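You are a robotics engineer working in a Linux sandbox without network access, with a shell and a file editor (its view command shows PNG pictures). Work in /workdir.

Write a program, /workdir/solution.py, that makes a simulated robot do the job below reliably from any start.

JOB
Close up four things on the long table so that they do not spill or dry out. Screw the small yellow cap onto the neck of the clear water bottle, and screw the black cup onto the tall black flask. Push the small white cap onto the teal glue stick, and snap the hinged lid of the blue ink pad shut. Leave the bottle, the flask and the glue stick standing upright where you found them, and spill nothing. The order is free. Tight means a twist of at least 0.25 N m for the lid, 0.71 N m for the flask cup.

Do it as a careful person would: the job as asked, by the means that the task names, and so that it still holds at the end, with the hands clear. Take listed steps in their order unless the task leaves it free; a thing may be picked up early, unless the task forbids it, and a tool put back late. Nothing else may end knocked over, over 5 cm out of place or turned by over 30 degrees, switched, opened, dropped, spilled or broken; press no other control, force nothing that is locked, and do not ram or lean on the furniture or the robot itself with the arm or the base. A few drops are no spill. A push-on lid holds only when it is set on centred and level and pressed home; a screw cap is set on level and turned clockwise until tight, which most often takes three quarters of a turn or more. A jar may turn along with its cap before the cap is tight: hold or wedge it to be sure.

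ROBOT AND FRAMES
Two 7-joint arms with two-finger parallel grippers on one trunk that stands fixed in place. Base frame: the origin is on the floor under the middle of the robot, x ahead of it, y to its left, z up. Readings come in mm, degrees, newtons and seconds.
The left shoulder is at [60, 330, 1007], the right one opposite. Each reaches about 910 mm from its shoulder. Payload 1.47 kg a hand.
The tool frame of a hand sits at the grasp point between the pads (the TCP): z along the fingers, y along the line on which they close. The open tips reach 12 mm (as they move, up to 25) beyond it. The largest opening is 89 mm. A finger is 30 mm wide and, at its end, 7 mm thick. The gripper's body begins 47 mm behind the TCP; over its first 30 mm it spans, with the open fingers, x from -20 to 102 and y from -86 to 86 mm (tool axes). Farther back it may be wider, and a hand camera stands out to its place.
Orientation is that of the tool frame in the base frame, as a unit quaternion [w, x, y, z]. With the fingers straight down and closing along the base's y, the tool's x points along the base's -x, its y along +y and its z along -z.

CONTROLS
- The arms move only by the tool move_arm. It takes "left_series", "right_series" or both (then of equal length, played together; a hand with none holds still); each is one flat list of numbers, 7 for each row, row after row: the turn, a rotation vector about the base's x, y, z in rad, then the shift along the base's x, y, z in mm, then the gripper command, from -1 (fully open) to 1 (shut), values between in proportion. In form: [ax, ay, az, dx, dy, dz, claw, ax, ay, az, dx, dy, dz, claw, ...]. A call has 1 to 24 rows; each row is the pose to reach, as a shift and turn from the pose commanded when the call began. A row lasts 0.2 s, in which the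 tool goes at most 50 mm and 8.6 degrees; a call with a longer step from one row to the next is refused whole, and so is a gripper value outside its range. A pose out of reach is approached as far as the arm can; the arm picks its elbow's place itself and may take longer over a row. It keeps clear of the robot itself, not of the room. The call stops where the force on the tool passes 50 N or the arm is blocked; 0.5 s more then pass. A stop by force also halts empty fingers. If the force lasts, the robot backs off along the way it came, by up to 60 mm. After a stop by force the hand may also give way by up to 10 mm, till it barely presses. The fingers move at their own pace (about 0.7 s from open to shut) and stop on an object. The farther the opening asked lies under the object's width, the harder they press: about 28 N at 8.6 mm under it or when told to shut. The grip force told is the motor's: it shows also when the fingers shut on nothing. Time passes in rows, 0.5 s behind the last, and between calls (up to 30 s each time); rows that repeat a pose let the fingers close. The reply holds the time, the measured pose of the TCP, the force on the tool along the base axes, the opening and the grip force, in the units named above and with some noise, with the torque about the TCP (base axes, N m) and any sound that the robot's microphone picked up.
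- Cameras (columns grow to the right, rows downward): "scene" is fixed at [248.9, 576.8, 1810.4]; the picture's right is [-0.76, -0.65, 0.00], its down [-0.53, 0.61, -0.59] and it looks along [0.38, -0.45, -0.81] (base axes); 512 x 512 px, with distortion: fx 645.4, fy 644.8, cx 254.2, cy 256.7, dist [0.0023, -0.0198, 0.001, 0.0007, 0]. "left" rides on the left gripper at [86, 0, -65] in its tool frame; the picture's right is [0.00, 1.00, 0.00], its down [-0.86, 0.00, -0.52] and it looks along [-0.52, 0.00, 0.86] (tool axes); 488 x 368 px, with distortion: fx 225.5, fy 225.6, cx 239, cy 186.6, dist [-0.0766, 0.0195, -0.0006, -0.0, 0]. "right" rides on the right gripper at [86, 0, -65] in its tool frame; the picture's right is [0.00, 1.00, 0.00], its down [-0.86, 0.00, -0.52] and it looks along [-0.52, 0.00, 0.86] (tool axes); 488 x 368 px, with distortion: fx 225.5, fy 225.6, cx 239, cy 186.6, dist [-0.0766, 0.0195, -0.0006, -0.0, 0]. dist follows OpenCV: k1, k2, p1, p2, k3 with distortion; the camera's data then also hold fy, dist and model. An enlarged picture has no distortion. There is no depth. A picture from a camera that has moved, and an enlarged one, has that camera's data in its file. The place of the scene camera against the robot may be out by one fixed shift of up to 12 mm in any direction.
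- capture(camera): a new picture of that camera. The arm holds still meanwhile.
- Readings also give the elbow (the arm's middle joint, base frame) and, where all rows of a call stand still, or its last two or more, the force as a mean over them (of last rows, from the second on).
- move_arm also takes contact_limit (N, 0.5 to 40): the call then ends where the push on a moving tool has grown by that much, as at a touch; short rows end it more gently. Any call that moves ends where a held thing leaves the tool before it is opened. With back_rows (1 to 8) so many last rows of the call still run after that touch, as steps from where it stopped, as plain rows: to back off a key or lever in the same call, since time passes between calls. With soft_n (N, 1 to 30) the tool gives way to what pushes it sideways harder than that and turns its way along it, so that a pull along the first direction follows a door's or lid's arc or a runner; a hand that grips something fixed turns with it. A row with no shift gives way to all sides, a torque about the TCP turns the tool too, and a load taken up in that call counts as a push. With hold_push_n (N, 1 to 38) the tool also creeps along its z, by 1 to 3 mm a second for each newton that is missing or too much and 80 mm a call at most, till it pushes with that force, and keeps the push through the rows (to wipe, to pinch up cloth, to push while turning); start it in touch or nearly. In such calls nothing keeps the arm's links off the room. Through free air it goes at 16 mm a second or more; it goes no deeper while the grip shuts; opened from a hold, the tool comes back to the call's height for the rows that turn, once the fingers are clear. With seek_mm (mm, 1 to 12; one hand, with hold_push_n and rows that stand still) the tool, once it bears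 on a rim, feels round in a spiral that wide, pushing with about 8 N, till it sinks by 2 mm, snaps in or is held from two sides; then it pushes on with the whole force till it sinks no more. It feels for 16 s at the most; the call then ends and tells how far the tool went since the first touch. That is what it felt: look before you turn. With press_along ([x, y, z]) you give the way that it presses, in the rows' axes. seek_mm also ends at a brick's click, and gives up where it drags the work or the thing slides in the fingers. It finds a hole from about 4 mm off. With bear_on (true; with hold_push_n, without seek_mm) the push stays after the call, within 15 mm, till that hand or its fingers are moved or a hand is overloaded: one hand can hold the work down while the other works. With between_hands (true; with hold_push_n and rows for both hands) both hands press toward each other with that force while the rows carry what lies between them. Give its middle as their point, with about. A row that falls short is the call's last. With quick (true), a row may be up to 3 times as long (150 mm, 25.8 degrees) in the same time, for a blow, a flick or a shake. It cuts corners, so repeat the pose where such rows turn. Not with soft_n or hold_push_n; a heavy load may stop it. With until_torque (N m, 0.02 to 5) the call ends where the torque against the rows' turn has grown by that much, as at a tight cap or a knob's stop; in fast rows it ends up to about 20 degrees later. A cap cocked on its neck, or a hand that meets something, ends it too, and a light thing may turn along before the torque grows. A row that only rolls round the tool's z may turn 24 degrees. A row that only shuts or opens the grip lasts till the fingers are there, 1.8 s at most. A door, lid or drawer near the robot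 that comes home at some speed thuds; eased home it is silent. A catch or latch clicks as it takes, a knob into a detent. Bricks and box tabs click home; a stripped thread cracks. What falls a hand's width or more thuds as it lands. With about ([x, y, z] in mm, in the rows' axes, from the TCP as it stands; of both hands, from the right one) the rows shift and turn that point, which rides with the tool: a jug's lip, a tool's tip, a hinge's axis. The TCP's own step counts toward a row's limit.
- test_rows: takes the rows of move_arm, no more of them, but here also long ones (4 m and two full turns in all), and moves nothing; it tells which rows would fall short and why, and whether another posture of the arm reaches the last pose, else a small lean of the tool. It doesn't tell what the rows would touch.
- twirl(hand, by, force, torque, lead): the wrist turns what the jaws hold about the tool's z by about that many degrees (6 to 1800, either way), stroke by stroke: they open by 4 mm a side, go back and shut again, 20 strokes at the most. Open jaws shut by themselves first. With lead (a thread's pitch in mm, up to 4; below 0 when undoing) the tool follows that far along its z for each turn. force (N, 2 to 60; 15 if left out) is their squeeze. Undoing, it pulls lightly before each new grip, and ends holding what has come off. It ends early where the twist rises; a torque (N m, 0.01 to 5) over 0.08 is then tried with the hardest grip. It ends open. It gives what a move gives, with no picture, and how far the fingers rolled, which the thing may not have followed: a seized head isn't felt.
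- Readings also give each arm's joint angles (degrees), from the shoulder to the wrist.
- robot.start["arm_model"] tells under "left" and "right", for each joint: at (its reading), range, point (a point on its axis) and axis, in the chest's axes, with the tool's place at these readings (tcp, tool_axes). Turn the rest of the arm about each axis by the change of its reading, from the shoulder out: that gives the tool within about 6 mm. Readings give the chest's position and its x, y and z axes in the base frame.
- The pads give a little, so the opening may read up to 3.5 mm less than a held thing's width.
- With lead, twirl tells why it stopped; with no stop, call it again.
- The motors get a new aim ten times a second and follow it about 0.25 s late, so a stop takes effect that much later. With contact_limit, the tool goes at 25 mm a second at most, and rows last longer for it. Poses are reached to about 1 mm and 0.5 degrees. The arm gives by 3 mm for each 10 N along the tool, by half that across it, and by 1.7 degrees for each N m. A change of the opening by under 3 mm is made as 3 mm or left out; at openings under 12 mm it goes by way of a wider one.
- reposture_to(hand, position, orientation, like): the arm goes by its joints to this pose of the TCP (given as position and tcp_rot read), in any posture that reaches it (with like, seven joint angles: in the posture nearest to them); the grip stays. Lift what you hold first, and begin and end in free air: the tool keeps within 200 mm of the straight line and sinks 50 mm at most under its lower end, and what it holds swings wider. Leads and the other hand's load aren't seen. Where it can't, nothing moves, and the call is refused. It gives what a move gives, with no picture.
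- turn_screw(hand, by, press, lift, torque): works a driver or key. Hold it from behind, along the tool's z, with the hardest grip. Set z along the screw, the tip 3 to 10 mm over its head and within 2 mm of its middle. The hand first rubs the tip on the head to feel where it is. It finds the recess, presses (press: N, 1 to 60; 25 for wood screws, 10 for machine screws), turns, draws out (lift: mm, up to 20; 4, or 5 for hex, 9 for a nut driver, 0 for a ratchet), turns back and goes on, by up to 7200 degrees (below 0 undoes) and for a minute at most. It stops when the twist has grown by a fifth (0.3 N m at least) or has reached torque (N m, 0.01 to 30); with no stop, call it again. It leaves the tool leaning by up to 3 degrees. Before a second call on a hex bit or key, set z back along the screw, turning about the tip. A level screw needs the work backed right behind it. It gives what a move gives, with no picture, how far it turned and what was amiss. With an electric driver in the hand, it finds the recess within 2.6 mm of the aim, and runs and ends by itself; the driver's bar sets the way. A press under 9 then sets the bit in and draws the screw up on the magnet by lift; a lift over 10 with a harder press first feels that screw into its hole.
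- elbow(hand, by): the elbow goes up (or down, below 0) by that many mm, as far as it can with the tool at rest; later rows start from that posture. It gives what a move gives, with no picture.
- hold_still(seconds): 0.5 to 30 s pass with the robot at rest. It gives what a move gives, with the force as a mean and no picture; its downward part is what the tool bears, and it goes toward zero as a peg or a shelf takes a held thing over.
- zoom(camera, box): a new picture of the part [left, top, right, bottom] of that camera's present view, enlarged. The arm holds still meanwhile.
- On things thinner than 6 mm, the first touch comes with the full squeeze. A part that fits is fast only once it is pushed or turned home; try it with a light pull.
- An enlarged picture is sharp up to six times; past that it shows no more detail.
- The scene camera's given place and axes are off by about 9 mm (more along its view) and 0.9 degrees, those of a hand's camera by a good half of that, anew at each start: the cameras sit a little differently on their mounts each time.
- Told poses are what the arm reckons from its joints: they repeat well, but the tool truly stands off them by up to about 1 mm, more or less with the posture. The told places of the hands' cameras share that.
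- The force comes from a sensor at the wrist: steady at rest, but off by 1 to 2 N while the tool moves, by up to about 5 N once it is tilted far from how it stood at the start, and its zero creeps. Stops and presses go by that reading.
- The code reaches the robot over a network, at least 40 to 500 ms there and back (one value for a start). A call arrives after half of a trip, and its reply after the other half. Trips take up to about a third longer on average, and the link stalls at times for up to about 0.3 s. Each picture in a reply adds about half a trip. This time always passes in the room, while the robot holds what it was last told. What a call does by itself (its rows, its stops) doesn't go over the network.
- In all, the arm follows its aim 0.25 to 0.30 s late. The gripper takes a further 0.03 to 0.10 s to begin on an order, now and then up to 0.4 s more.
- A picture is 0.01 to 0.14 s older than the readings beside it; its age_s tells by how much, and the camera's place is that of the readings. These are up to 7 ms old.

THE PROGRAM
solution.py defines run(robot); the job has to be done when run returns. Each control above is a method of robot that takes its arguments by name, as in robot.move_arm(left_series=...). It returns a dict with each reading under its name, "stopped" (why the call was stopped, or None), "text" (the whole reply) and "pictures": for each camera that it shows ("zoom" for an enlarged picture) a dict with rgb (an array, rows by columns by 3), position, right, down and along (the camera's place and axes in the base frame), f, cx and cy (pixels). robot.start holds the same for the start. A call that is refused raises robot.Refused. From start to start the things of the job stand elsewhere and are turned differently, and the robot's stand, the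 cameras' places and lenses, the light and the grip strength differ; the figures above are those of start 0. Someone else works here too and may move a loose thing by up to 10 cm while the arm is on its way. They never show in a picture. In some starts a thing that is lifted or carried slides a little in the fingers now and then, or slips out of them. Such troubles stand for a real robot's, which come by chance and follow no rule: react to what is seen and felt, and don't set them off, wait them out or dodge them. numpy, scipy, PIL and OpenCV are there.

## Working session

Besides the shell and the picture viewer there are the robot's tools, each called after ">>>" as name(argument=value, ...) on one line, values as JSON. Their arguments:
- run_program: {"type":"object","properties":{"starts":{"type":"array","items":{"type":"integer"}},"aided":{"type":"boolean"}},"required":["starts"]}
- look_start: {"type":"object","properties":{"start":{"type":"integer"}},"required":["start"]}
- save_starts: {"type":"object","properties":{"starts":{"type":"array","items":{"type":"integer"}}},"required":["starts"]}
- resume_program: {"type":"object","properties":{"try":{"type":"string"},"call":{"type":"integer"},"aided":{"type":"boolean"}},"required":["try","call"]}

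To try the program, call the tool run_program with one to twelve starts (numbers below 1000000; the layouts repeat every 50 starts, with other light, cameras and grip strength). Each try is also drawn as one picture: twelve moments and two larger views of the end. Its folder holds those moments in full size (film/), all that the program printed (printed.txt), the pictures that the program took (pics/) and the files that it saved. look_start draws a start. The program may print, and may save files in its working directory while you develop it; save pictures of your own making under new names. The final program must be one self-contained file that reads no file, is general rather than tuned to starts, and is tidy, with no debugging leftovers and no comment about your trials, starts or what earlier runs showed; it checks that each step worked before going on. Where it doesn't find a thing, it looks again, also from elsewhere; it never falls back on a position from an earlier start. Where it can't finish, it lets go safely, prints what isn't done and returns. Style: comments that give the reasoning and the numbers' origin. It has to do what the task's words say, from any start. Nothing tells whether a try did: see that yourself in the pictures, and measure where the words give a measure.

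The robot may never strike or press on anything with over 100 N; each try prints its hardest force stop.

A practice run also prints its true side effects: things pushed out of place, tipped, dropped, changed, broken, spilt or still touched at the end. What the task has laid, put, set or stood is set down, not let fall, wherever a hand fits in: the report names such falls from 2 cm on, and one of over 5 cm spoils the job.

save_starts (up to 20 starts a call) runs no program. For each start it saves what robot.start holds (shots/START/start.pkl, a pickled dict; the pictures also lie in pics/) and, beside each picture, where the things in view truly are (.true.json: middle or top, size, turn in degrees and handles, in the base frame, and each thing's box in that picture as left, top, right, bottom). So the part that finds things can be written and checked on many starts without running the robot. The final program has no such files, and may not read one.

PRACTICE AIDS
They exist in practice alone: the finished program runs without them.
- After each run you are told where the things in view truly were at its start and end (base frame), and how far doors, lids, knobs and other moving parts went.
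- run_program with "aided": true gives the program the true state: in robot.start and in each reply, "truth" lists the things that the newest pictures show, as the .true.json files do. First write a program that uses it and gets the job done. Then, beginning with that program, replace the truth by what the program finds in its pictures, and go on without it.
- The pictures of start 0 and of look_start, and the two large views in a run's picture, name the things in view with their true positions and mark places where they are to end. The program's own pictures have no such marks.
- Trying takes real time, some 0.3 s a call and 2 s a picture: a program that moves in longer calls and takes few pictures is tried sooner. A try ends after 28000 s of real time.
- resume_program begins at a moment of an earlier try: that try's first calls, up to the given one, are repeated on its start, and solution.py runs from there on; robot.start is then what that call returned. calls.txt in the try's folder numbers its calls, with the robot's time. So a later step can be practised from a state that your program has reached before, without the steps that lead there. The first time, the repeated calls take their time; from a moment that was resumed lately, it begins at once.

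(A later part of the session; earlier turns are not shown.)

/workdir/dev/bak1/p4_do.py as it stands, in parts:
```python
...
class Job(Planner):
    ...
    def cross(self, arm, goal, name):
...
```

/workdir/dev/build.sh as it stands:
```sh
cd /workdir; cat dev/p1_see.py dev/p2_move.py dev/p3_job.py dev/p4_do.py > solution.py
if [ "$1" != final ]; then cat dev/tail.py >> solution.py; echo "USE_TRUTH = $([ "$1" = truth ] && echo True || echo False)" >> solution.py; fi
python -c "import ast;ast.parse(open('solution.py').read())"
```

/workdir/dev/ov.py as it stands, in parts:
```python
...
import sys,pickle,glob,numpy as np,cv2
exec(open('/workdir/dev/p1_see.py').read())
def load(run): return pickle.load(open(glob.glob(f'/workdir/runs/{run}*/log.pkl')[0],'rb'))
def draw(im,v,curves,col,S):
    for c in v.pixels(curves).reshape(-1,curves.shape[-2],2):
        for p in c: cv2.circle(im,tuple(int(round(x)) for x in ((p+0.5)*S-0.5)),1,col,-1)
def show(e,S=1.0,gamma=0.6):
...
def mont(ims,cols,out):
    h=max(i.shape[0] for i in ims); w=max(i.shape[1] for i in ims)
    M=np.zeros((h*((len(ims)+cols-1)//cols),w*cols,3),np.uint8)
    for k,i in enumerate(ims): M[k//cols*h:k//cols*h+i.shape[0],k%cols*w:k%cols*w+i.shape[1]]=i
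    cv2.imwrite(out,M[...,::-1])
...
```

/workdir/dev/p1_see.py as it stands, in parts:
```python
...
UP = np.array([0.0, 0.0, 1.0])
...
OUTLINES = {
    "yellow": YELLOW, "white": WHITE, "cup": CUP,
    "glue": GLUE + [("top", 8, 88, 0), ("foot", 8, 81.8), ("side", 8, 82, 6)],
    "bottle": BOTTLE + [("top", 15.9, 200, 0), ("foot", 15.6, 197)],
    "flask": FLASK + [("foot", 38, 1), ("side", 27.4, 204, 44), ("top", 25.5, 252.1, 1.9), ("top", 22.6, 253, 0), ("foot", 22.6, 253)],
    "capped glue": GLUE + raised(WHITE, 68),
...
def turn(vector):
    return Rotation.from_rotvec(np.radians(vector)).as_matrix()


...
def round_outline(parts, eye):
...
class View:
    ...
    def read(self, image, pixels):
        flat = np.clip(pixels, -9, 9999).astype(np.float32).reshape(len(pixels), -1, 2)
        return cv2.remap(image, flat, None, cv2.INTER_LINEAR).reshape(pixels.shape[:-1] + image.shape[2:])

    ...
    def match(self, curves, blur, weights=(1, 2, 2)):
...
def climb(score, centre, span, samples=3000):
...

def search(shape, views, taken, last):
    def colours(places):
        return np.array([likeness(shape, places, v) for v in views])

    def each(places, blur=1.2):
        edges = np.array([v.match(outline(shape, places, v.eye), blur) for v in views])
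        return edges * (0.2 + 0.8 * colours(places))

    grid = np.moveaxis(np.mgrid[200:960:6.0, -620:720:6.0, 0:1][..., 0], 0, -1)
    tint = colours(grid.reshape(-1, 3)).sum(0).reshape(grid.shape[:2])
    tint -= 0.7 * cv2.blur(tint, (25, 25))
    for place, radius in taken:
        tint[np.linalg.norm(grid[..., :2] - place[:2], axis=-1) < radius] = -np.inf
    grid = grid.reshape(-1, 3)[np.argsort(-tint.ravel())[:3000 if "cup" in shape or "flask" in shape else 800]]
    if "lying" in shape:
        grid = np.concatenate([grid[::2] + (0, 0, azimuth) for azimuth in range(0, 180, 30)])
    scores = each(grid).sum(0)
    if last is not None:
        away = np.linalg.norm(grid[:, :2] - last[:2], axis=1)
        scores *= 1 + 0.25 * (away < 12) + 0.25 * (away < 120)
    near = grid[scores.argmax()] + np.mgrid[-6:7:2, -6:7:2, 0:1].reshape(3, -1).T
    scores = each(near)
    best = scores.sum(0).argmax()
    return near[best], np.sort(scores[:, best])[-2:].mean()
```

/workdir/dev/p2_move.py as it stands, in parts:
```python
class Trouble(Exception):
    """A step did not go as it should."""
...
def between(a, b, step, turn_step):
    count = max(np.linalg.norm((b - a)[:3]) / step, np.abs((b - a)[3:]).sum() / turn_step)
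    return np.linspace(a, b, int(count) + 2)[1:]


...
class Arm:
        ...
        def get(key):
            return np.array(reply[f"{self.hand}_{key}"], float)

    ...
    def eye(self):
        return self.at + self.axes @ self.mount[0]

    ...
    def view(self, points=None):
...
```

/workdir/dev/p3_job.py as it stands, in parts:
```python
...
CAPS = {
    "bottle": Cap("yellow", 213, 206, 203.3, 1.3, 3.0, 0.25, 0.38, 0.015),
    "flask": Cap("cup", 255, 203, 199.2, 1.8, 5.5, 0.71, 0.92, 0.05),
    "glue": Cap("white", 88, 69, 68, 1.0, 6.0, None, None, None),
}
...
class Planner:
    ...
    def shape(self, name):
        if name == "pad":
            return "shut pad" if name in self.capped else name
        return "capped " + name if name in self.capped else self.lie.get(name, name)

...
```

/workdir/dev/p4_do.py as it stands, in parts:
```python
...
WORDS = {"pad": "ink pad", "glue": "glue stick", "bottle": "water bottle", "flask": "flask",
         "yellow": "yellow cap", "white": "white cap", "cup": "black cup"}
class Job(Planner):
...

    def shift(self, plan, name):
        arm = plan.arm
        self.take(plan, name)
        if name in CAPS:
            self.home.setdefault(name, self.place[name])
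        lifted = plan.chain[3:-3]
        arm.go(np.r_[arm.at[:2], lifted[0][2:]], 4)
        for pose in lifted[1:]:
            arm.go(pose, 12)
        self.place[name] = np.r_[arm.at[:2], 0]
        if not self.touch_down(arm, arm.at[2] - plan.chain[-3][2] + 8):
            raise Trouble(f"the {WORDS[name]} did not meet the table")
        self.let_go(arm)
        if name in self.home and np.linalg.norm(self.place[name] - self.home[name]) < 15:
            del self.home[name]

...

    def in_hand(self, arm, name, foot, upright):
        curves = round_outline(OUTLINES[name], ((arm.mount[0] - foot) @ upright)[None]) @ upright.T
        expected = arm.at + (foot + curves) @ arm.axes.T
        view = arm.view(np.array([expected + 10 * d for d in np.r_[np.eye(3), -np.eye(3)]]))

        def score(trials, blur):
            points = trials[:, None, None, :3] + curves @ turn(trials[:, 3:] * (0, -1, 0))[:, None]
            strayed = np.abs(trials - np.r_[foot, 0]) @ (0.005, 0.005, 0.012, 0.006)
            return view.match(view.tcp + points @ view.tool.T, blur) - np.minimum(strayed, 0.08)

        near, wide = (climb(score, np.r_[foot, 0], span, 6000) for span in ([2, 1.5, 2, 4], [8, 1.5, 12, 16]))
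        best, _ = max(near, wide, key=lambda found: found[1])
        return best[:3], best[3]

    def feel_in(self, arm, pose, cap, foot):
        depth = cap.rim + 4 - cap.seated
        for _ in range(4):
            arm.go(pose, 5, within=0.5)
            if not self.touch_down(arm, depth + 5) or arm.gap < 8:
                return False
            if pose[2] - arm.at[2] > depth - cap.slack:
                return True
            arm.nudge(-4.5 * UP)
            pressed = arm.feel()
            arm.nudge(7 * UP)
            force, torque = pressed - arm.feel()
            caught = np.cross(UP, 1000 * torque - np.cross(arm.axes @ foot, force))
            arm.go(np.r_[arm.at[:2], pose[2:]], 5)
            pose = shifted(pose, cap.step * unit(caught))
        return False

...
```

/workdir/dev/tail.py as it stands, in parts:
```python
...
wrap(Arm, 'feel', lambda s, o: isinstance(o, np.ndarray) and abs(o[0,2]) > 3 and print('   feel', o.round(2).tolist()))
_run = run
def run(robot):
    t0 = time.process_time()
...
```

View /workdir/runs/027_start50/film.png

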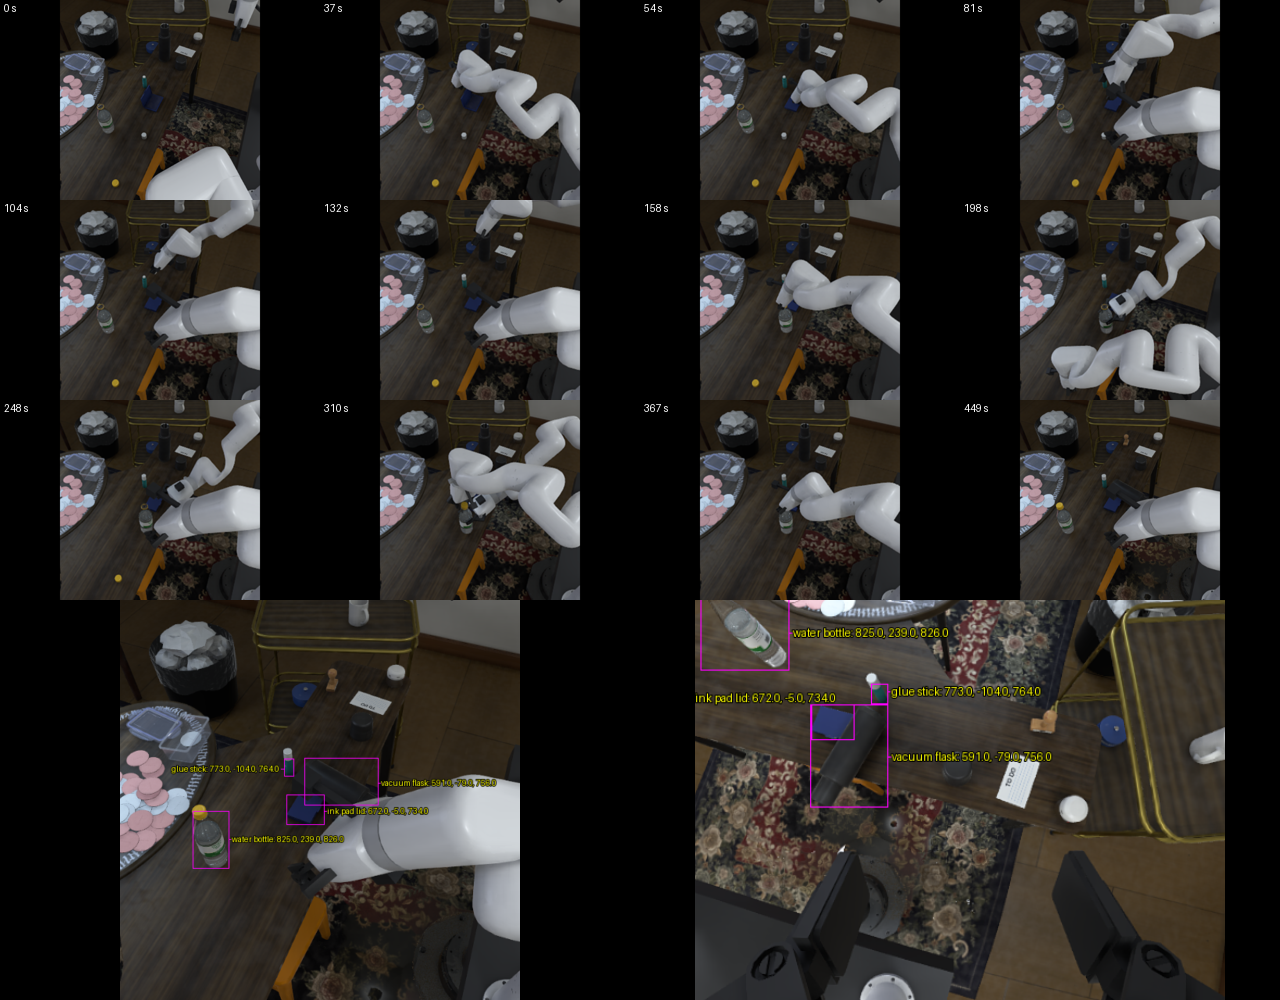

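```bash
cd /workdir; sed -n '214,234p' runs/027_start50/calls.txt | cut -c1-260; ls runs/027_start50 runs/027_start50/film; cut -c1-200 runs/027_start51/printed.txt | grep -v "stroke" | grep -E "STEP|Trouble|touch|lifting|examine|in_hand|tight"
```

```text
214 396.5 s zoom
215 398.3 s move_arm
216 401.2 s move_arm
217 402.9 s move_arm
218 404.7 s move_arm
219 408.0 s move_arm
220 409.2 s move_arm
221 410.5 s move_arm
222 413.6 s move_arm
223 415.0 s move_arm
224 416.5 s move_arm
225 417.7 s move_arm
226 419.3 s move_arm
227 421.2 s move_arm
228 422.6 s move_arm
229 424.1 s move_arm
230 426.1 s reposture_to
231 426.2 s capture
232 426.4 s capture
233 430.5 s move_arm
234 430.6 s capture
runs/027_start50:
calls.txt
film
film.png
log.pkl
pics
printed.txt
solution.py

runs/027_start50/film:
00_0s.png
01_37s.png
02_54s.png
03_81s.png
04_104s.png
05_132s.png
06_158s.png
07_198s.png
08_248s.png
09_310s.png
10_367s.png
11_449s.png
STEP pad close_pad cost 0 l[-40.1, 0.0, 0.0] n12
  #22 touch True at[497.9, -62.2, 758.9] F[0.6, -0.6, 0.9]
STEP glue close_glue cost 0 l[-22.2, 0.0, 0.0] l[-18.6, 0.0, 0.0] n0
  lifting [[480.0, 159.0, 768.0, -22.0], [497.0, 158.0, 768.0, -19.0], [497.0, 158.0, 876.0, -19.0], [585.0, 154.0, 876.0, -19.0], [585.0, 154.0, 876.0, -19.0]]
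  #53 in_hand white q0.43 foot[-0.0, 0.0, 32.9] d[0.1, 0.1, 13.7, 0.7] None
  #57 touch True at[644.3, 132.1, 848.8] F[0.2, 0.0, 0.8]
  #70 touch True at[643.0, 130.8, 848.9] F[-0.1, 0.0, 1.3]
  #83 touch True at[643.7, 131.6, 836.4] F[0.4, 0.1, 1.2]
STEP bottle shift cost 130 l[3.9, 20.0, 0.0] n8
  #109 touch True at[480.7, 140.0, 929.9] F[0.4, -0.2, -2.3]
STEP bottle close_screw cost 120 r[63.2, 75.0, 180.0] l[11.3, 0.0, 0.0] l[-84.3, 0.0, 0.0] l[-24.3, 0.0, 0.0] n0
  lifting [[501.0, 418.0, 761.0, 11.0], [488.0, 314.0, 761.0, -84.0], [488.0, 314.0, 995.0, -84.0], [474.0, 202.0, 995.0, -84.0], [474.0, 202.0, 995.0, -84.0]]
  #140 in_hand yellow q0.72 foot[-0.4, -0.0, 26.4] d[-0.4, -0.1, -0.1, -1.2] None
  #145 touch True at[481.6, 139.1, 952.5] F[-0.5, 1.0, 1.2]
The yellow cap is on the water bottle, tight with 0.39 N m.
STEP bottle shift cost 10 l[3.8, 20.0, 0.0] n8
  #187 touch True at[675.6, 371.2, 935.2] F[0.7, 0.6, -2.0]
STEP flask close_screw cost 100 l[-26.1, 75.0, 180.0] r[-2.5, 18.0, 0.0] r[10.5, 18.0, 0.0] r[10.5, 0.0, 0.0] n0
  lifting [[515.0, -351.0, 790.0, -3.0], [541.0, -321.0, 790.0, 11.0], [541.0, -321.0, 1065.0, 11.0], [623.0, -225.0, 1065.0, 11.0], [623.0, -225.0, 1065.0, 11.0]]
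  #219 in_hand cup q0.25 foot[-16.9, 0.0, 52.0] d[-1.5, -0.0, 8.6, 2.8] None
  #222 touch True at[678.4, -215.4, 994.4] F[0.1, 0.2, 1.3]
  #233 touch True at[676.7, -216.3, 1041.6] F[-1.7, -0.3, 1.1]
  #246 touch True at[677.6, -214.9, 1006.5] F[0.2, 0.1, -0.4]
  #259 touch True at[679.1, -214.0, 1012.3] F[-1.8, -1.2, -0.2]
  #272 in_hand cup q0.25 foot[-16.9, 0.0, 52.0] d[-0.9, 0.3, 6.3, 2.9] None
  #277 touch True at[679.0, -215.0, 994.2] F[0.1, 0.7, 1.0]
  #290 touch True at[676.5, -215.2, 1024.8] F[0.2, 1.1, -0.4]
  #302 touch True at[676.1, -213.8, 1002.2] F[-0.4, 0.0, 0.1]
  #314 touch True at[675.3, -215.2, 1013.7] F[0.7, 1.0, -0.2]
Trouble: the black cup does not go onto the flask
  #335 touch True at[516.4, -349.8, 791.8] F[-1.3, 0.2, 2.0]
STEP flask close_screw cost 102 l[-26.2, 75.0, 180.0] r[-22.6, 18.0, 0.0] r[10.5, 18.0, 0.0] r[10.5, 0.0, 0.0] n0
  #361 r examine standing cup [514.7, -350.6, 0.0] -> standing cup [517.4, -350.1, 0.0] q0.50 true [nan, nan, nan] None
  lifting [[517.0, -350.0, 790.0, -23.0], [542.0, -321.0, 790.0, 10.0], [542.0, -321.0, 1065.0, 10.0], [621.0, -226.0, 1065.0, 10.0], [621.0, -226.0, 1065.0, 10.0]]
  #372 in_hand cup q0.49 foot[-17.0, -0.0, 52.3] d[0.4, -0.1, 0.4, -0.3] None
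  #376 touch True at[681.5, -215.5, 978.4] F[-0.3, 0.3, 0.7]
The black cup is on the flask, tight with 0.99 N m.
```

```bash
cd /workdir; cat dev/x_slip.py; python - <<'E'
import sys; sys.path.insert(0,'dev')
from ov import *
L=load('027_start50')
print([(e['n'],e['hand'],e['tag'] and e['tag'][:3]) for e in L if e['n']>205])
E
cat runs/027_start50/calls.txt | head -3; ls runs/027_start50/pics | tail -20
```

```text
import numpy as np
OPENING = 28.5
def run(robot):
    claw = 1 - 2 * OPENING / 88.7
    def mv(d, n):
        rows = [[0, 0, 0, *(np.array(d) * k / n), claw] for k in list(range(1, n + 1)) + [n, n]]
        r = robot.move_arm(left_series=[float(v) for row in rows for v in row])
        print(round(r['time'], 1), r['left_position'], r['left_finger_gap'], r['left_finger_force'], r['stopped'], r.get('heard'))
        return r['stopped']
    mv([0, 0, 0], 1)
    for d, n in (([0, 0, 12], 4), ([0, 0, 58], 3), ([0, 0, 178], 8), ([-45, -280, 0], 12)):
        if mv(d, n): break
    for k in range(4):
        r = robot.capture(camera='left' if k % 2 else 'scene'); robot.hold_still(seconds=0.5)
        print([(t['centre'], t.get('tilt')) for t in r.get('truth', []) if t['name'] == 'lid'])
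    print(' ' * 3000)
[(208, 'left', None), (209, 'right', None), (214, 'right', ('locate', 'flask', 'flask top')), (231, 'left', None), (232, 'right', None), (234, 'left', None), (237, 'right', None), (240, 'left', None), (243, 'right', None)]
1 3.2 s move_arm
2 3.4 s capture
3 11.5 s move_arm
231_zoom.json
231_zoom.png
246_left.json
246_left.png
247_right.json
247_right.png
252_zoom.json
252_zoom.png
270_left.json
270_left.png
271_right.json
271_right.png
274_left.json
274_left.png
277_right.json
277_right.png
280_left.json
280_left.png
283_right.json
283_right.png
```

```bash
cd /workdir; cat > solution.py <<'E'
import numpy as np
def run(robot):
    s = robot.start
    print({k: v for k, v in s.items() if k.startswith('right') or k in ('stopped','heard','time')})
    for cam in ('right', 'left', 'scene'):
        r = robot.capture(camera=cam)
        print([(t['centre'], t.get('tilt')) for t in r.get('truth', []) if 'vacuum' in t['name']])
    r = robot.hold_still(seconds=1); print(r['right_wrist_force'], r['right_wrist_torque'], r['right_finger_gap'])
    print(' ' * 3000)
E
```

```text
(no output)
```

>>> resume_program(try="027_start50", call=224, aided=true)

```text
start 50: the program ran to its end; ended at 419 s after 4 calls; force stops 0; side effects: flask was pushed out of place; flask is still touched; picture: runs/028_start50/film.png
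truly, at the start (base frame, mm): water bottle middle [825.0, 236.0, 826.0], turned -110.0 degrees; vacuum flask middle [757.0, -381.0, 846.0], turned 134.0 degrees; glue stick middle [772.0, -104.0, 764.0], turned 121.0 degrees; ink pad lid middle [717.0, -10.0, 764.0], turned to 100.0 degrees (shut 0.0, open 174.0)
truly, at the end (base frame, mm): water bottle middle [825.0, 239.0, 826.0], turned -110.0 degrees; vacuum flask middle [670.0, -189.0, 849.0], turned 122.0 degrees; glue stick middle [773.0, -104.0, 764.0], turned 121.0 degrees; ink pad lid middle [670.0, -10.0, 734.0], turned to -0.0 degrees (shut 0.0, open 174.0); glue stick cap middle [773.0, -104.0, 803.0], turned -119.0 degrees; flask cup middle [630.0, -348.0, 753.0], turned -90.0 degrees; ink pad middle [671.0, -10.0, 725.0], turned -90.0 degrees; index card middle [650.0, -505.0, 720.0], turned -6.0 degrees
truly, parts that move: ink pad lid turns from 0 (shut) to 174 (open) degrees: 100 at the start, -0 to 100 on the way, -0 at the end; purple lid three-dot clip turns from 90 (shut) to 0 (open) degrees: 12 at the start, 12 to 12 on the way, 12 at the end; kitchen scale tare button slides from 0 (shut) to 2 (open) mm: -0 at the start, -0 to -0 on the way, -0 at the end; dial turns from 0 (shut) to 355 (open) degrees: 0 at the start, 0 to 0 on the way, 0 at the end
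```

```bash
cd /workdir; cut -c1-700 runs/028_start50/printed.txt | head; ls runs/028_start50/pics; python - <<'E'
import cv2,glob,numpy as np
ims=[cv2.imread(f) for f in sorted(glob.glob('runs/028_start50/pics/*.png'))[-3:]]
ims=[cv2.resize(i,(int(i.shape[1]*440/i.shape[0]),440)) for i in ims]
cv2.imwrite('dev/m.png',((np.hstack(ims)/255.)**0.6*255).astype(np.uint8))
E
```

```text
{'stopped': None, 'time': 416.5, 'right_position': [620.0, -180.2, 965.2], 'right_tcp_rot': [0.009, 0.984, -0.037, 0.172], 'right_wrist_force': [0.2, -1.8, -2.5], 'right_mean force': [0.24, -1.64, -2.36], 'right_wrist_torque': [-0.49, 0.2, -0.14], 'right_finger_gap': 54.4, 'right_finger_force': 27.7, 'right_joint angles': [15.6, 8.9, 1.4, 112.7, -11.8, 40.4, 29.0], 'right_elbow': [153.0, -303.0, 1288.0], "right joints allow a turn about the tool's z of": [150.0, -210.0]}
[([670.0, -189.0, 849.0], 23)]
[([670.0, -189.0, 849.0], 23)]
[([670.0, -189.0, 849.0], 23)]
[0.3, -1.8, -2.7] [-0.48, 0.21, -0.14] 54.4
                                                                                                                                                                                                                                                                                                                                                                                                                                                                                                                                                                                                                                                                                                                            
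265_right.json
265_right.png
266_left.json
266_left.png
267_scene.json
267_scene.png
```

View /workdir/dev/m.png

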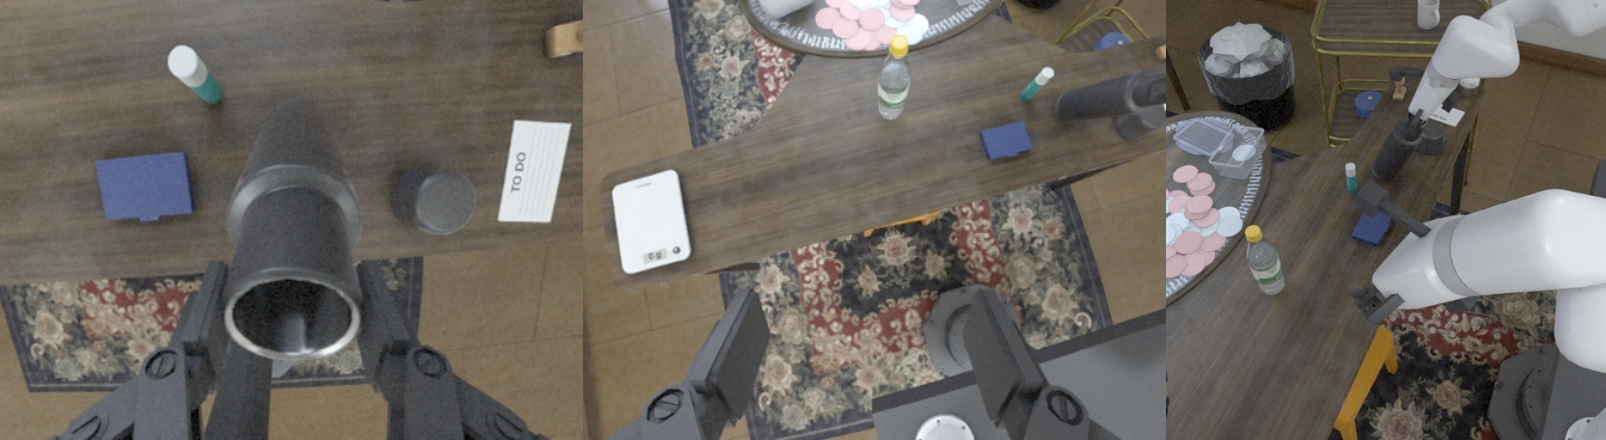

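```bash
cd /workdir; cat dev/t_held.py; ls runs | tr '\n' ' '; for f in runs/*/log.pkl; do echo -n "$f "; done | wc -w
```

```text
import sys; sys.path.insert(0,'/workdir/dev')
from ov import *
import os
MID={'yellow':6.5,'white':14.5,'cup':33}
out={}
for run in sorted(glob.glob('/workdir/runs/02[0-9]_*')):
    if not os.path.exists(run+'/log.pkl'): continue
    L=pickle.load(open(run+'/log.pkl','rb'))
    for i,e in enumerate(L):
        t=e['tag']
        if t and t[0]=='held':
            v=View(e['pic'],e['mount']); _,name,foot,up=t
            p=[x for x in L[:i] if x['tag'] and x['tag'][0]=='locate'][-1]; _,vn,shape,p0=p['tag']; pv=View(p['pic'],p['mount'])
            w=(0.2,0,3) if 'bottle top' in shape else (1,2,2)
            b,q=climb(lambda tr,bl:pv.match(outline(shape,tr,pv.eye),bl,w),p0,[14,14,0])
            ev=b[:2]-np.array(p['true'][vn]['centre'][:2])
            C=round_outline(OUTLINES[name],((e['mount'][0]-foot)@up)[None])@up.T
            def sc(tr,bl,k=1):
                pts=tr[:,None,None,:3]+C@turn(-tr[:,3:]*(0,1,0))[:,None]
                s=np.abs(tr-np.r_[foot,0])@(0.005,0.005,0.012,0.006)
                return v.match(v.tcp+pts@v.tool.T,bl)-np.minimum(s,0.08)
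            res=[np.r_[foot,0]]
            for y in (0,1.5):
                res.append(max((climb(sc,np.r_[foot,0],sp,6000) for sp in ([2,y,2,4],[8,y,8,16])),key=lambda f:f[1])[0])
            tc=np.array(e['true'][name]['centre'])
            s=f"{run[-11:]} {name:6s} tilt{np.degrees(np.arccos(-up[2,2])):3.0f}"
            for r in res:
                # the true cap is upright, so its foot lies under its middle
                eh=(v.tcp+v.tool@r[:3])[:2]-tc[:2]; m=eh-ev
                s+=f" | {np.linalg.norm(m):.1f} p{r[3]:.1f}"
                out.setdefault(name,[]).append(np.linalg.norm(m))
            print(s,(res[-1]-res[0]).round(1))
for k,v in out.items(): v=np.array(v).reshape(-1,3); print(k,np.sqrt((v**2).mean(0)).round(2),v.max(0).round(1))
002_start1 005_start0 006_start44 007_start44 008_start44 009_start44 010_start44 011_start0 012_start0 013_start0 014_start4 015_start4 016_start24 017_start24 017_start26 018_start24 018_start26 019_start4 020_start12 020_start24 020_start4 021_start12 022_start11 022_start23 022_start27 022_start37 022_start41 022_start43 022_start45 022_start8 023_start50 023_start51 023_start52 023_start53 023_start55 023_start56 023_start57 023_start59 024_start50 025_start50 026_start33 026_start6 027_start50 027_start51 028_start50 33
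```

```bash
cd /workdir; cat >> dev/p1_see.py <<'E'
E
python - <<'E'
s=open('/workdir/dev/p1_see.py').read()
s=s.replace('''def search(shape, views, taken, last):''','''def fit_held(curves, view, foot, down):
    ways = np.array([np.cross((0, 1, 0), down), (0, 1, 0), down])

    def moved(points, trials):
        return (points + (trials[:, :3] @ ways)[:, None, None]) @ turn(trials[:, 3:] * (0, -1, 0))[:, None]

    def score(trials, blur):
        strayed = np.minimum(np.abs(trials) * (0.012, 0.005, 0.012, 0.008), 0.05).sum(1)
        return view.match(view.tcp + moved(foot + curves, trials) @ view.tool.T, blur) - strayed

    near, wide = climb(score, np.zeros(4), [2, 1.5, 2, 3], 6000), climb(score, (0, 0, 12, 0), [3, 1.5, 14, 14], 12000)
    best, quality = max(near, wide, key=lambda found: found[1])
    return moved(foot, best[None])[0, 0, 0], best[3], quality


def search(shape, views, taken, last):''')
open('/workdir/dev/p1_see.py','w').write(s)
E
cat > dev/t_held2.py <<'E'
import sys; sys.path.insert(0,'/workdir/dev')
from ov import *
import os
ims=[]
for run in sorted(glob.glob('/workdir/runs/'+sys.argv[1])):
    if not os.path.exists(run+'/log.pkl'): continue
    L=pickle.load(open(run+'/log.pkl','rb'))
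    for i,e in enumerate(L):
        t=e['tag']
        if t and t[0]=='held':
            v=View(e['pic'],e['mount']); _,name,foot,up=t
            C=round_outline(OUTLINES[name],((e['mount'][0]-foot)@up)[None])@up.T
            g=-up[:,2]
            f,lean,q=fit_held(C,v,foot,g); d=f-foot
            s=f"{run[-11:]} {e['n']} {name:6s} tilt{np.degrees(np.arccos(-up[2,2])):3.0f} slide {d@g:5.1f} lat {d@np.cross((0,1,0),g):4.1f} y {d[1]:4.1f} lean {lean:4.1f} q {q:.2f}"
            if name in e['true']: s+=f" err {np.linalg.norm((v.tcp+v.tool@f)[:2]-np.array(e['true'][name]['centre'][:2])):.1f}"
            print(s)
            if d@g>3 or abs(lean)>2:
                im=show(e); draw(im,v,v.tcp+(f+C@turn([0,-lean,0]))@v.tool.T,(255,0,0),1); cv2.putText(im,s[:50],(4,14),0,0.45,(255,255,0),1); ims.append(im)
if ims: mont(ims[:9],3,'/workdir/dev/m.png')
E
python dev/t_held2.py "02[237]_*"
```

```text
022_start11 24 white  tilt  0 slide   0.2 lat  0.0 y  0.2 lean  0.2 q 0.49 err 1.8
022_start11 112 yellow tilt  0 slide   0.1 lat -0.5 y  0.3 lean -0.8 q 0.71 err 0.6
022_start11 246 cup    tilt 32 slide  -0.1 lat  0.1 y  0.4 lean -0.3 q 0.43 err 1.2
022_start23 53 yellow tilt  0 slide   0.4 lat -0.5 y  0.0 lean -0.4 q 0.68 err 1.0
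022_start23 154 cup    tilt 18 slide  -0.0 lat  0.1 y  0.2 lean -0.0 q 0.46 err 2.1
022_start23 266 white  tilt 32 slide   0.6 lat  0.0 y -0.0 lean -0.0 q 0.49 err 1.0
022_start27 24 white  tilt  0 slide   0.1 lat -0.2 y  0.2 lean  0.1 q 0.43 err 1.5
022_start27 117 yellow tilt  0 slide   0.8 lat -0.3 y  0.1 lean -0.3 q 0.69 err 1.9
022_start27 216 cup    tilt 32 slide  -0.3 lat  0.3 y -0.8 lean -0.3 q 0.30 err 2.0
022_start27 269 cup    tilt 32 slide  -0.3 lat  0.3 y -0.8 lean -0.1 q 0.33 err 2.6
022_start37 53 white  tilt 20 slide   0.7 lat -0.0 y  0.1 lean  0.0 q 0.51 err 1.3
022_start37 118 yellow tilt  0 slide   0.5 lat -0.8 y  0.2 lean -1.2 q 0.70 err 2.0
022_start37 222 cup    tilt 18 slide  -0.1 lat  0.4 y  0.1 lean -0.1 q 0.51 err 2.2
022_start41 80 yellow tilt  0 slide   1.1 lat -0.8 y  0.1 lean -1.0 q 0.67 err 1.6
022_start41 194 cup    tilt 32 slide  -1.2 lat  0.1 y  0.0 lean -0.1 q 0.44 err 0.7
022_start41 246 cup    tilt 32 slide  -0.6 lat  0.3 y -0.0 lean -0.2 q 0.47 err 0.8
022_start41 348 white  tilt 45 slide  -1.0 lat  0.0 y  0.0 lean  0.2 q 0.52 err 0.1
022_start43 79 yellow tilt  0 slide   1.2 lat -0.6 y  0.1 lean -1.0 q 0.70 err 0.4
022_start43 174 cup    tilt  0 slide   0.5 lat -0.0 y -0.1 lean -0.0 q 0.51 err 0.2
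022_start43 281 white  tilt 20 slide  -0.5 lat  0.1 y  0.2 lean  0.0 q 0.53 err 0.6
022_start45 61 yellow tilt  0 slide  -0.3 lat -0.4 y  0.3 lean -0.9 q 0.72 err 1.2
022_start45 139 cup    tilt  0 slide  -0.3 lat  1.1 y -0.1 lean -0.1 q 0.49 err 0.8
022_start45 241 white  tilt  0 slide  -0.2 lat  0.2 y  0.4 lean  0.3 q 0.43 err 1.8
/022_start8 24 white  tilt 20 slide  -0.3 lat  0.3 y  0.3 lean  0.4 q 0.45 err 1.3
/022_start8 117 yellow tilt  0 slide  -0.2 lat -0.6 y  0.3 lean -1.0 q 0.62 err 1.2
/022_start8 211 cup    tilt 32 slide  -0.7 lat  2.0 y  0.1 lean  1.7 q 0.45 err 1.5
023_start50 55 white  tilt 32 slide   0.0 lat  0.1 y  0.5 lean  0.1 q 0.48
023_start50 264 cup    tilt  0 slide   6.6 lat  0.2 y  0.4 lean  0.1 q 0.38
023_start51 53 white  tilt  0 slide  -0.0 lat  0.2 y -0.0 lean  0.3 q 0.45
023_start51 154 yellow tilt  0 slide   1.8 lat  0.0 y -0.0 lean  0.3 q 0.72
023_start51 229 cup    tilt 18 slide   0.0 lat  0.1 y  0.1 lean -0.2 q 0.49
023_start52 79 yellow tilt  0 slide  -0.9 lat -0.4 y  0.2 lean -1.5 q 0.73
023_start52 153 cup    tilt  0 slide   0.5 lat -0.2 y -0.3 lean  0.0 q 0.51
023_start52 215 white  tilt 45 slide  -0.5 lat  0.0 y  0.0 lean -0.1 q 0.53
023_start53 53 white  tilt 32 slide   0.0 lat  0.3 y  0.2 lean  0.1 q 0.55
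023_start53 117 yellow tilt  0 slide   0.0 lat  0.2 y  0.2 lean -0.6 q 0.70
023_start53 212 cup    tilt  0 slide   0.3 lat  0.2 y  0.1 lean  0.2 q 0.50
023_start55 56 white  tilt 20 slide   0.1 lat -0.1 y  0.1 lean  0.2 q 0.51
023_start55 99 yellow tilt  0 slide  -0.0 lat -0.1 y  0.1 lean -0.5 q 0.70
023_start55 173 cup    tilt  0 slide  -0.4 lat  0.6 y  0.0 lean  0.9 q 0.54
023_start56 53 white  tilt 32 slide   0.2 lat  0.4 y  0.1 lean -0.1 q 0.49
023_start56 115 yellow tilt  0 slide   0.0 lat  0.1 y  0.2 lean -0.9 q 0.69
023_start56 208 cup    tilt  0 slide  -0.6 lat  0.1 y  0.4 lean  0.5 q 0.46
023_start57 24 white  tilt  0 slide   0.8 lat  0.0 y -0.0 lean  0.2 q 0.47
023_start57 76 white  tilt  0 slide   0.8 lat  0.0 y -0.0 lean  0.2 q 0.48
023_start57 167 yellow tilt  0 slide   0.7 lat -0.4 y -0.1 lean -0.7 q 0.72
023_start57 264 cup    tilt  0 slide   2.2 lat -1.7 y  0.2 lean  0.5 q 0.40
023_start59 55 white  tilt 20 slide   4.4 lat -0.5 y  0.3 lean  0.3 q 0.46
023_start59 121 yellow tilt  0 slide   3.8 lat -1.6 y  0.2 lean -0.4 q 0.67
023_start59 219 cup    tilt  0 slide   0.0 lat -0.1 y -0.1 lean  0.0 q 0.55
027_start50 55 white  tilt 32 slide  -0.1 lat -0.5 y  0.4 lean  0.2 q 0.49
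027_start50 158 yellow tilt  0 slide   0.2 lat -0.3 y  0.3 lean -0.6 q 0.71
027_start51 53 white  tilt  0 slide  13.7 lat -0.0 y  0.0 lean  0.5 q 0.45
027_start51 140 yellow tilt  0 slide  -0.1 lat -0.4 y -0.1 lean -1.1 q 0.72
027_start51 219 cup    tilt 18 slide  16.8 lat  0.3 y  0.3 lean -0.2 q 0.39
027_start51 272 cup    tilt 18 slide  17.2 lat -0.0 y  0.3 lean -0.9 q 0.34
027_start51 372 cup    tilt 18 slide   0.3 lat  0.6 y -0.1 lean -0.2 q 0.48
```

View /workdir/dev/m.png

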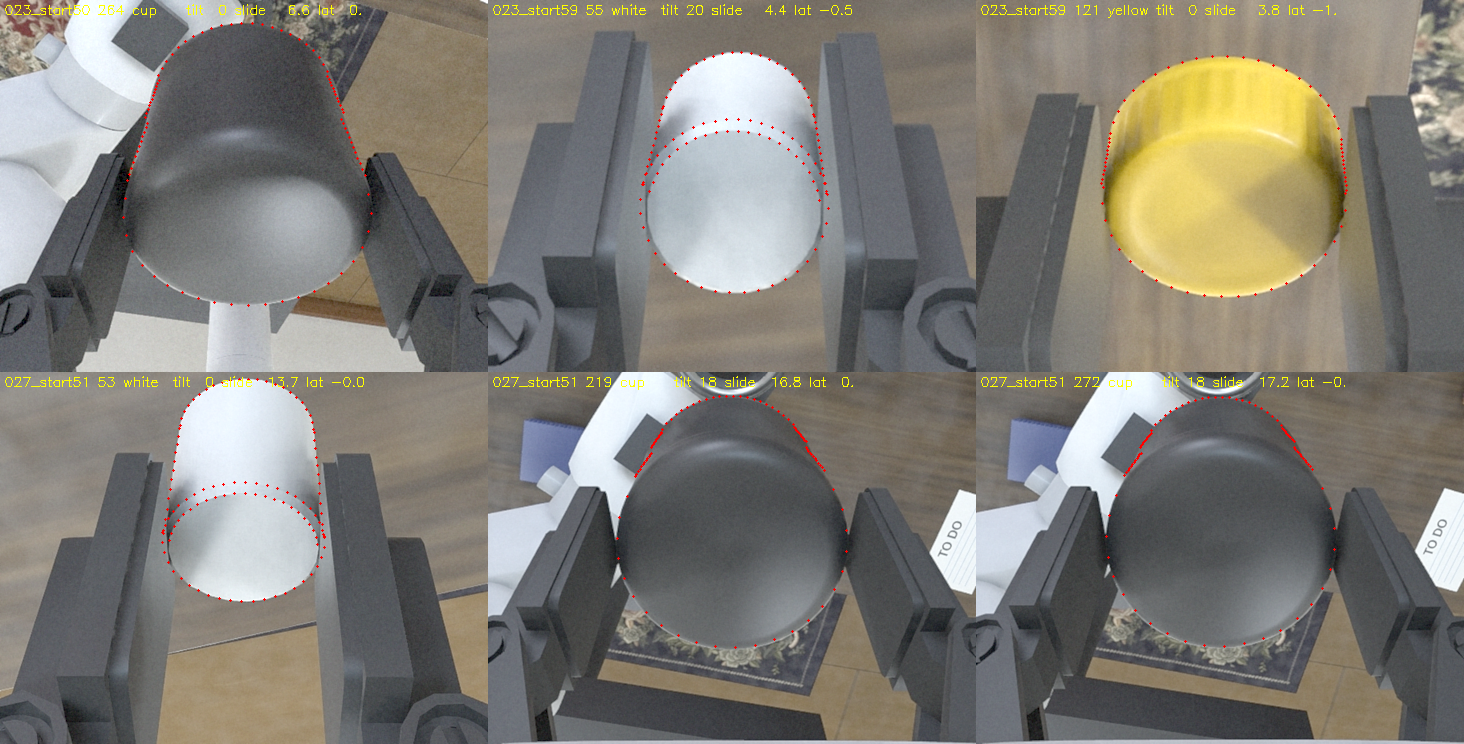

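```bash
cd /workdir; python - <<'E'
s=open('dev/p4_do.py').read()
a=s.index("    def in_hand("); b=s.index("    def feel_in(")
s=s[:a]+'''    def in_hand(self, arm, name, foot, upright):
        curves = round_outline(OUTLINES[name], ((arm.mount[0] - foot) @ upright)[None]) @ upright.T
        expected = arm.at + (foot + curves) @ arm.axes.T
        view = arm.view(np.array([expected + d for d in np.r_[8 * np.eye(3), -8 * np.eye(3), [-22 * UP]]]))
        return fit_held(curves, view, foot, -upright[:, 2])

'''+s[b:]
s=s.replace('''        for pose in lifted[1:]:
            arm.go(pose, 12)
        self.place''','''        if name in CAPS:
            self.bear(arm, lifted[1:])
        else:
            arm.go(lifted[1], 12)
        self.place''')
s=s.replace('''    def shift(self, plan, name):
''','''    def bear(self, arm, path):
        force, torque = arm.force, arm.torque
        for goal in path:
            for pose in between(arm.pose, goal, 25, 1e9):
                before = arm.pose
                arm.go(pose, 9)
                if arm.force[2] - force[2] > 1.5 or np.linalg.norm(arm.torque - torque) > 0.1:
                    arm.go((before + pose) / 2, 5)
                    raise Trouble(f"the {WORDS[arm.load]} no longer hangs free")

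    def shift(self, plan, name):
''')
open('dev/p4_do.py','w').write(s)
s=open('dev/p1_see.py').read()
s=s.replace('''    best, quality = max(near, wide, key=lambda found: found[1])
    return moved(foot, best[None])[0, 0, 0], best[3], quality''','''    best, _ = max(near, wide, key=lambda found: found[1])
    return moved(foot, best[None])[0, 0, 0], best[3]''')
open('dev/p1_see.py','w').write(s)
s=open('dev/tail.py').read()
s=s.replace('''_run = run
''','''_bear = Job.bear
def bear(self, arm, path):
    go, rec = arm.go, [np.r_[arm.force, arm.torque]]
    def g(*a, **k): go(*a, **k); rec.append(np.r_[arm.force, arm.torque])
    arm.go = g
    try: _bear(self, arm, path)
    finally:
        del arm.go; rec = np.array(rec); d = rec - rec[0]
        print(f"  #{self.robot.n} bear F0 {rec[0].round(2).tolist()} dFz {d[1:, 2].round(1).tolist()} dT {np.linalg.norm(d[1:, 3:], axis=1).round(2).tolist()}")
Job.bear = bear
_run = run
''')
open('dev/tail.py','w').write(s)
E
bash dev/build.sh log
```

```text
(no output)
```

>>> run_program(starts=[50,59,57,60])

```text
start 50: the program ran to its end; ended at 692 s after 373 calls; force stops 0; side effects: none; picture: runs/029_start50/film.png
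truly, at the start (base frame, mm): water bottle middle [825.0, 236.0, 826.0], turned -110.0 degrees; vacuum flask middle [757.0, -381.0, 846.0], turned 134.0 degrees; glue stick middle [772.0, -104.0, 764.0], turned 121.0 degrees; ink pad lid middle [717.0, -10.0, 764.0], turned to 100.0 degrees (shut 0.0, open 174.0)
truly, at the end (base frame, mm): water bottle middle [825.0, 235.0, 826.0], turned -108.0 degrees; vacuum flask middle [755.0, -383.0, 846.0], turned 127.0 degrees; glue stick middle [773.0, -104.0, 764.0], turned 121.0 degrees; ink pad lid middle [671.0, -11.0, 734.0], turned to -0.0 degrees (shut 0.0, open 174.0); flask cup middle [755.0, -383.0, 952.0], turned -69.0 degrees
truly, parts that move: ink pad lid turns from 0 (shut) to 174 (open) degrees: 100 at the start, -0 to 100 on the way, -0 at the end; purple lid three-dot clip turns from 90 (shut) to 0 (open) degrees: 12 at the start, 12 to 12 on the way, 12 at the end; kitchen scale tare button slides from 0 (shut) to 2 (open) mm: -0 at the start, -0 to -0 on the way, -0 at the end; dial turns from 0 (shut) to 355 (open) degrees: 0 at the start, 0 to 0 on the way, 0 at the end

start 59: the program ran to its end; ended at 685 s after 413 calls; force stops 0; side effects: none; picture: runs/029_start59/film.png
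truly, at the start (base frame, mm): water bottle middle [618.0, 455.0, 826.0], turned -87.0 degrees; vacuum flask middle [763.0, -184.0, 846.0], turned -82.0 degrees; glue stick middle [753.0, 226.0, 764.0], turned -85.0 degrees; ink pad lid middle [667.0, -110.0, 764.0], turned to 100.0 degrees (shut 0.0, open 174.0)
truly, at the end (base frame, mm): water bottle middle [618.0, 455.0, 826.0], turned -87.0 degrees; vacuum flask middle [761.0, -184.0, 846.0], turned -84.0 degrees; glue stick middle [755.0, 226.0, 764.0], turned -85.0 degrees; ink pad lid middle [620.0, -110.0, 734.0], turned to -0.0 degrees (shut 0.0, open 174.0); lid middle [618.0, 455.0, 930.0], turned -86.0 degrees
truly, parts that move: ink pad lid turns from 0 (shut) to 174 (open) degrees: 100 at the start, -0 to 100 on the way, -0 at the end; kitchen scale tare button slides from 0 (shut) to 2 (open) mm: -0 at the start, -0 to -0 on the way, -0 at the end; dial turns from 0 (shut) to 355 (open) degrees: 0 at the start, 0 to 0 on the way, 0 at the end

start 57: the program ran to its end; ended at 564 s after 298 calls; force stops 0; side effects: none; picture: runs/029_start57/film.png
truly, at the start (base frame, mm): water bottle middle [775.0, 102.0, 826.0], turned 43.0 degrees; vacuum flask middle [719.0, -164.0, 846.0], turned 150.0 degrees; glue stick middle [588.0, 280.0, 764.0], turned 110.0 degrees; ink pad lid middle [717.0, -10.0, 764.0], turned to 100.0 degrees (shut 0.0, open 174.0)
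truly, at the end (base frame, mm): water bottle middle [776.0, 100.0, 826.0], turned 42.0 degrees; vacuum flask middle [721.0, -164.0, 846.0], turned 151.0 degrees; glue stick middle [589.0, 280.0, 764.0], turned 110.0 degrees; ink pad lid middle [671.0, -11.0, 734.0], turned to -0.0 degrees (shut 0.0, open 174.0); flask cup middle [721.0, -164.0, 952.0], turned -54.0 degrees
truly, parts that move: ink pad lid turns from 0 (shut) to 174 (open) degrees: 100 at the start, -0 to 100 on the way, -0 at the end; kitchen scale tare button slides from 0 (shut) to 2 (open) mm: -0 at the start, -0 to -0 on the way, -0 at the end; dial turns from 0 (shut) to 355 (open) degrees: 0 at the start, 0 to 0 on the way, 0 at the end

start 60: the program ran to its end; ended at 602 s after 325 calls; force stops 0; side effects: none; picture: runs/029_start60/film.png
truly, at the start (base frame, mm): water bottle middle [796.0, 386.0, 826.0], turned -25.0 degrees; vacuum flask middle [807.0, -423.0, 846.0], turned 62.0 degrees; glue stick middle [760.0, 28.0, 764.0], turned 161.0 degrees; ink pad lid middle [717.0, -60.0, 764.0], turned to 100.0 degrees (shut 0.0, open 174.0)
truly, at the end (base frame, mm): water bottle middle [798.0, 386.0, 826.0], turned -23.0 degrees; vacuum flask middle [807.0, -423.0, 846.0], turned 60.0 degrees; glue stick middle [762.0, 27.0, 764.0], turned 162.0 degrees; ink pad lid middle [671.0, -60.0, 734.0], turned to -0.0 degrees (shut 0.0, open 174.0); flask cup middle [807.0, -423.0, 952.0], turned -62.0 degrees
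truly, parts that move: ink pad lid turns from 0 (shut) to 174 (open) degrees: 100 at the start, -0 to 100 on the way, -0 at the end; kitchen scale tare button slides from 0 (shut) to 2 (open) mm: -0 at the start, -0 to -0 on the way, -0 at the end; dial turns from 0 (shut) to 355 (open) degrees: 0 at the start, 0 to 0 on the way, 0 at the end
```

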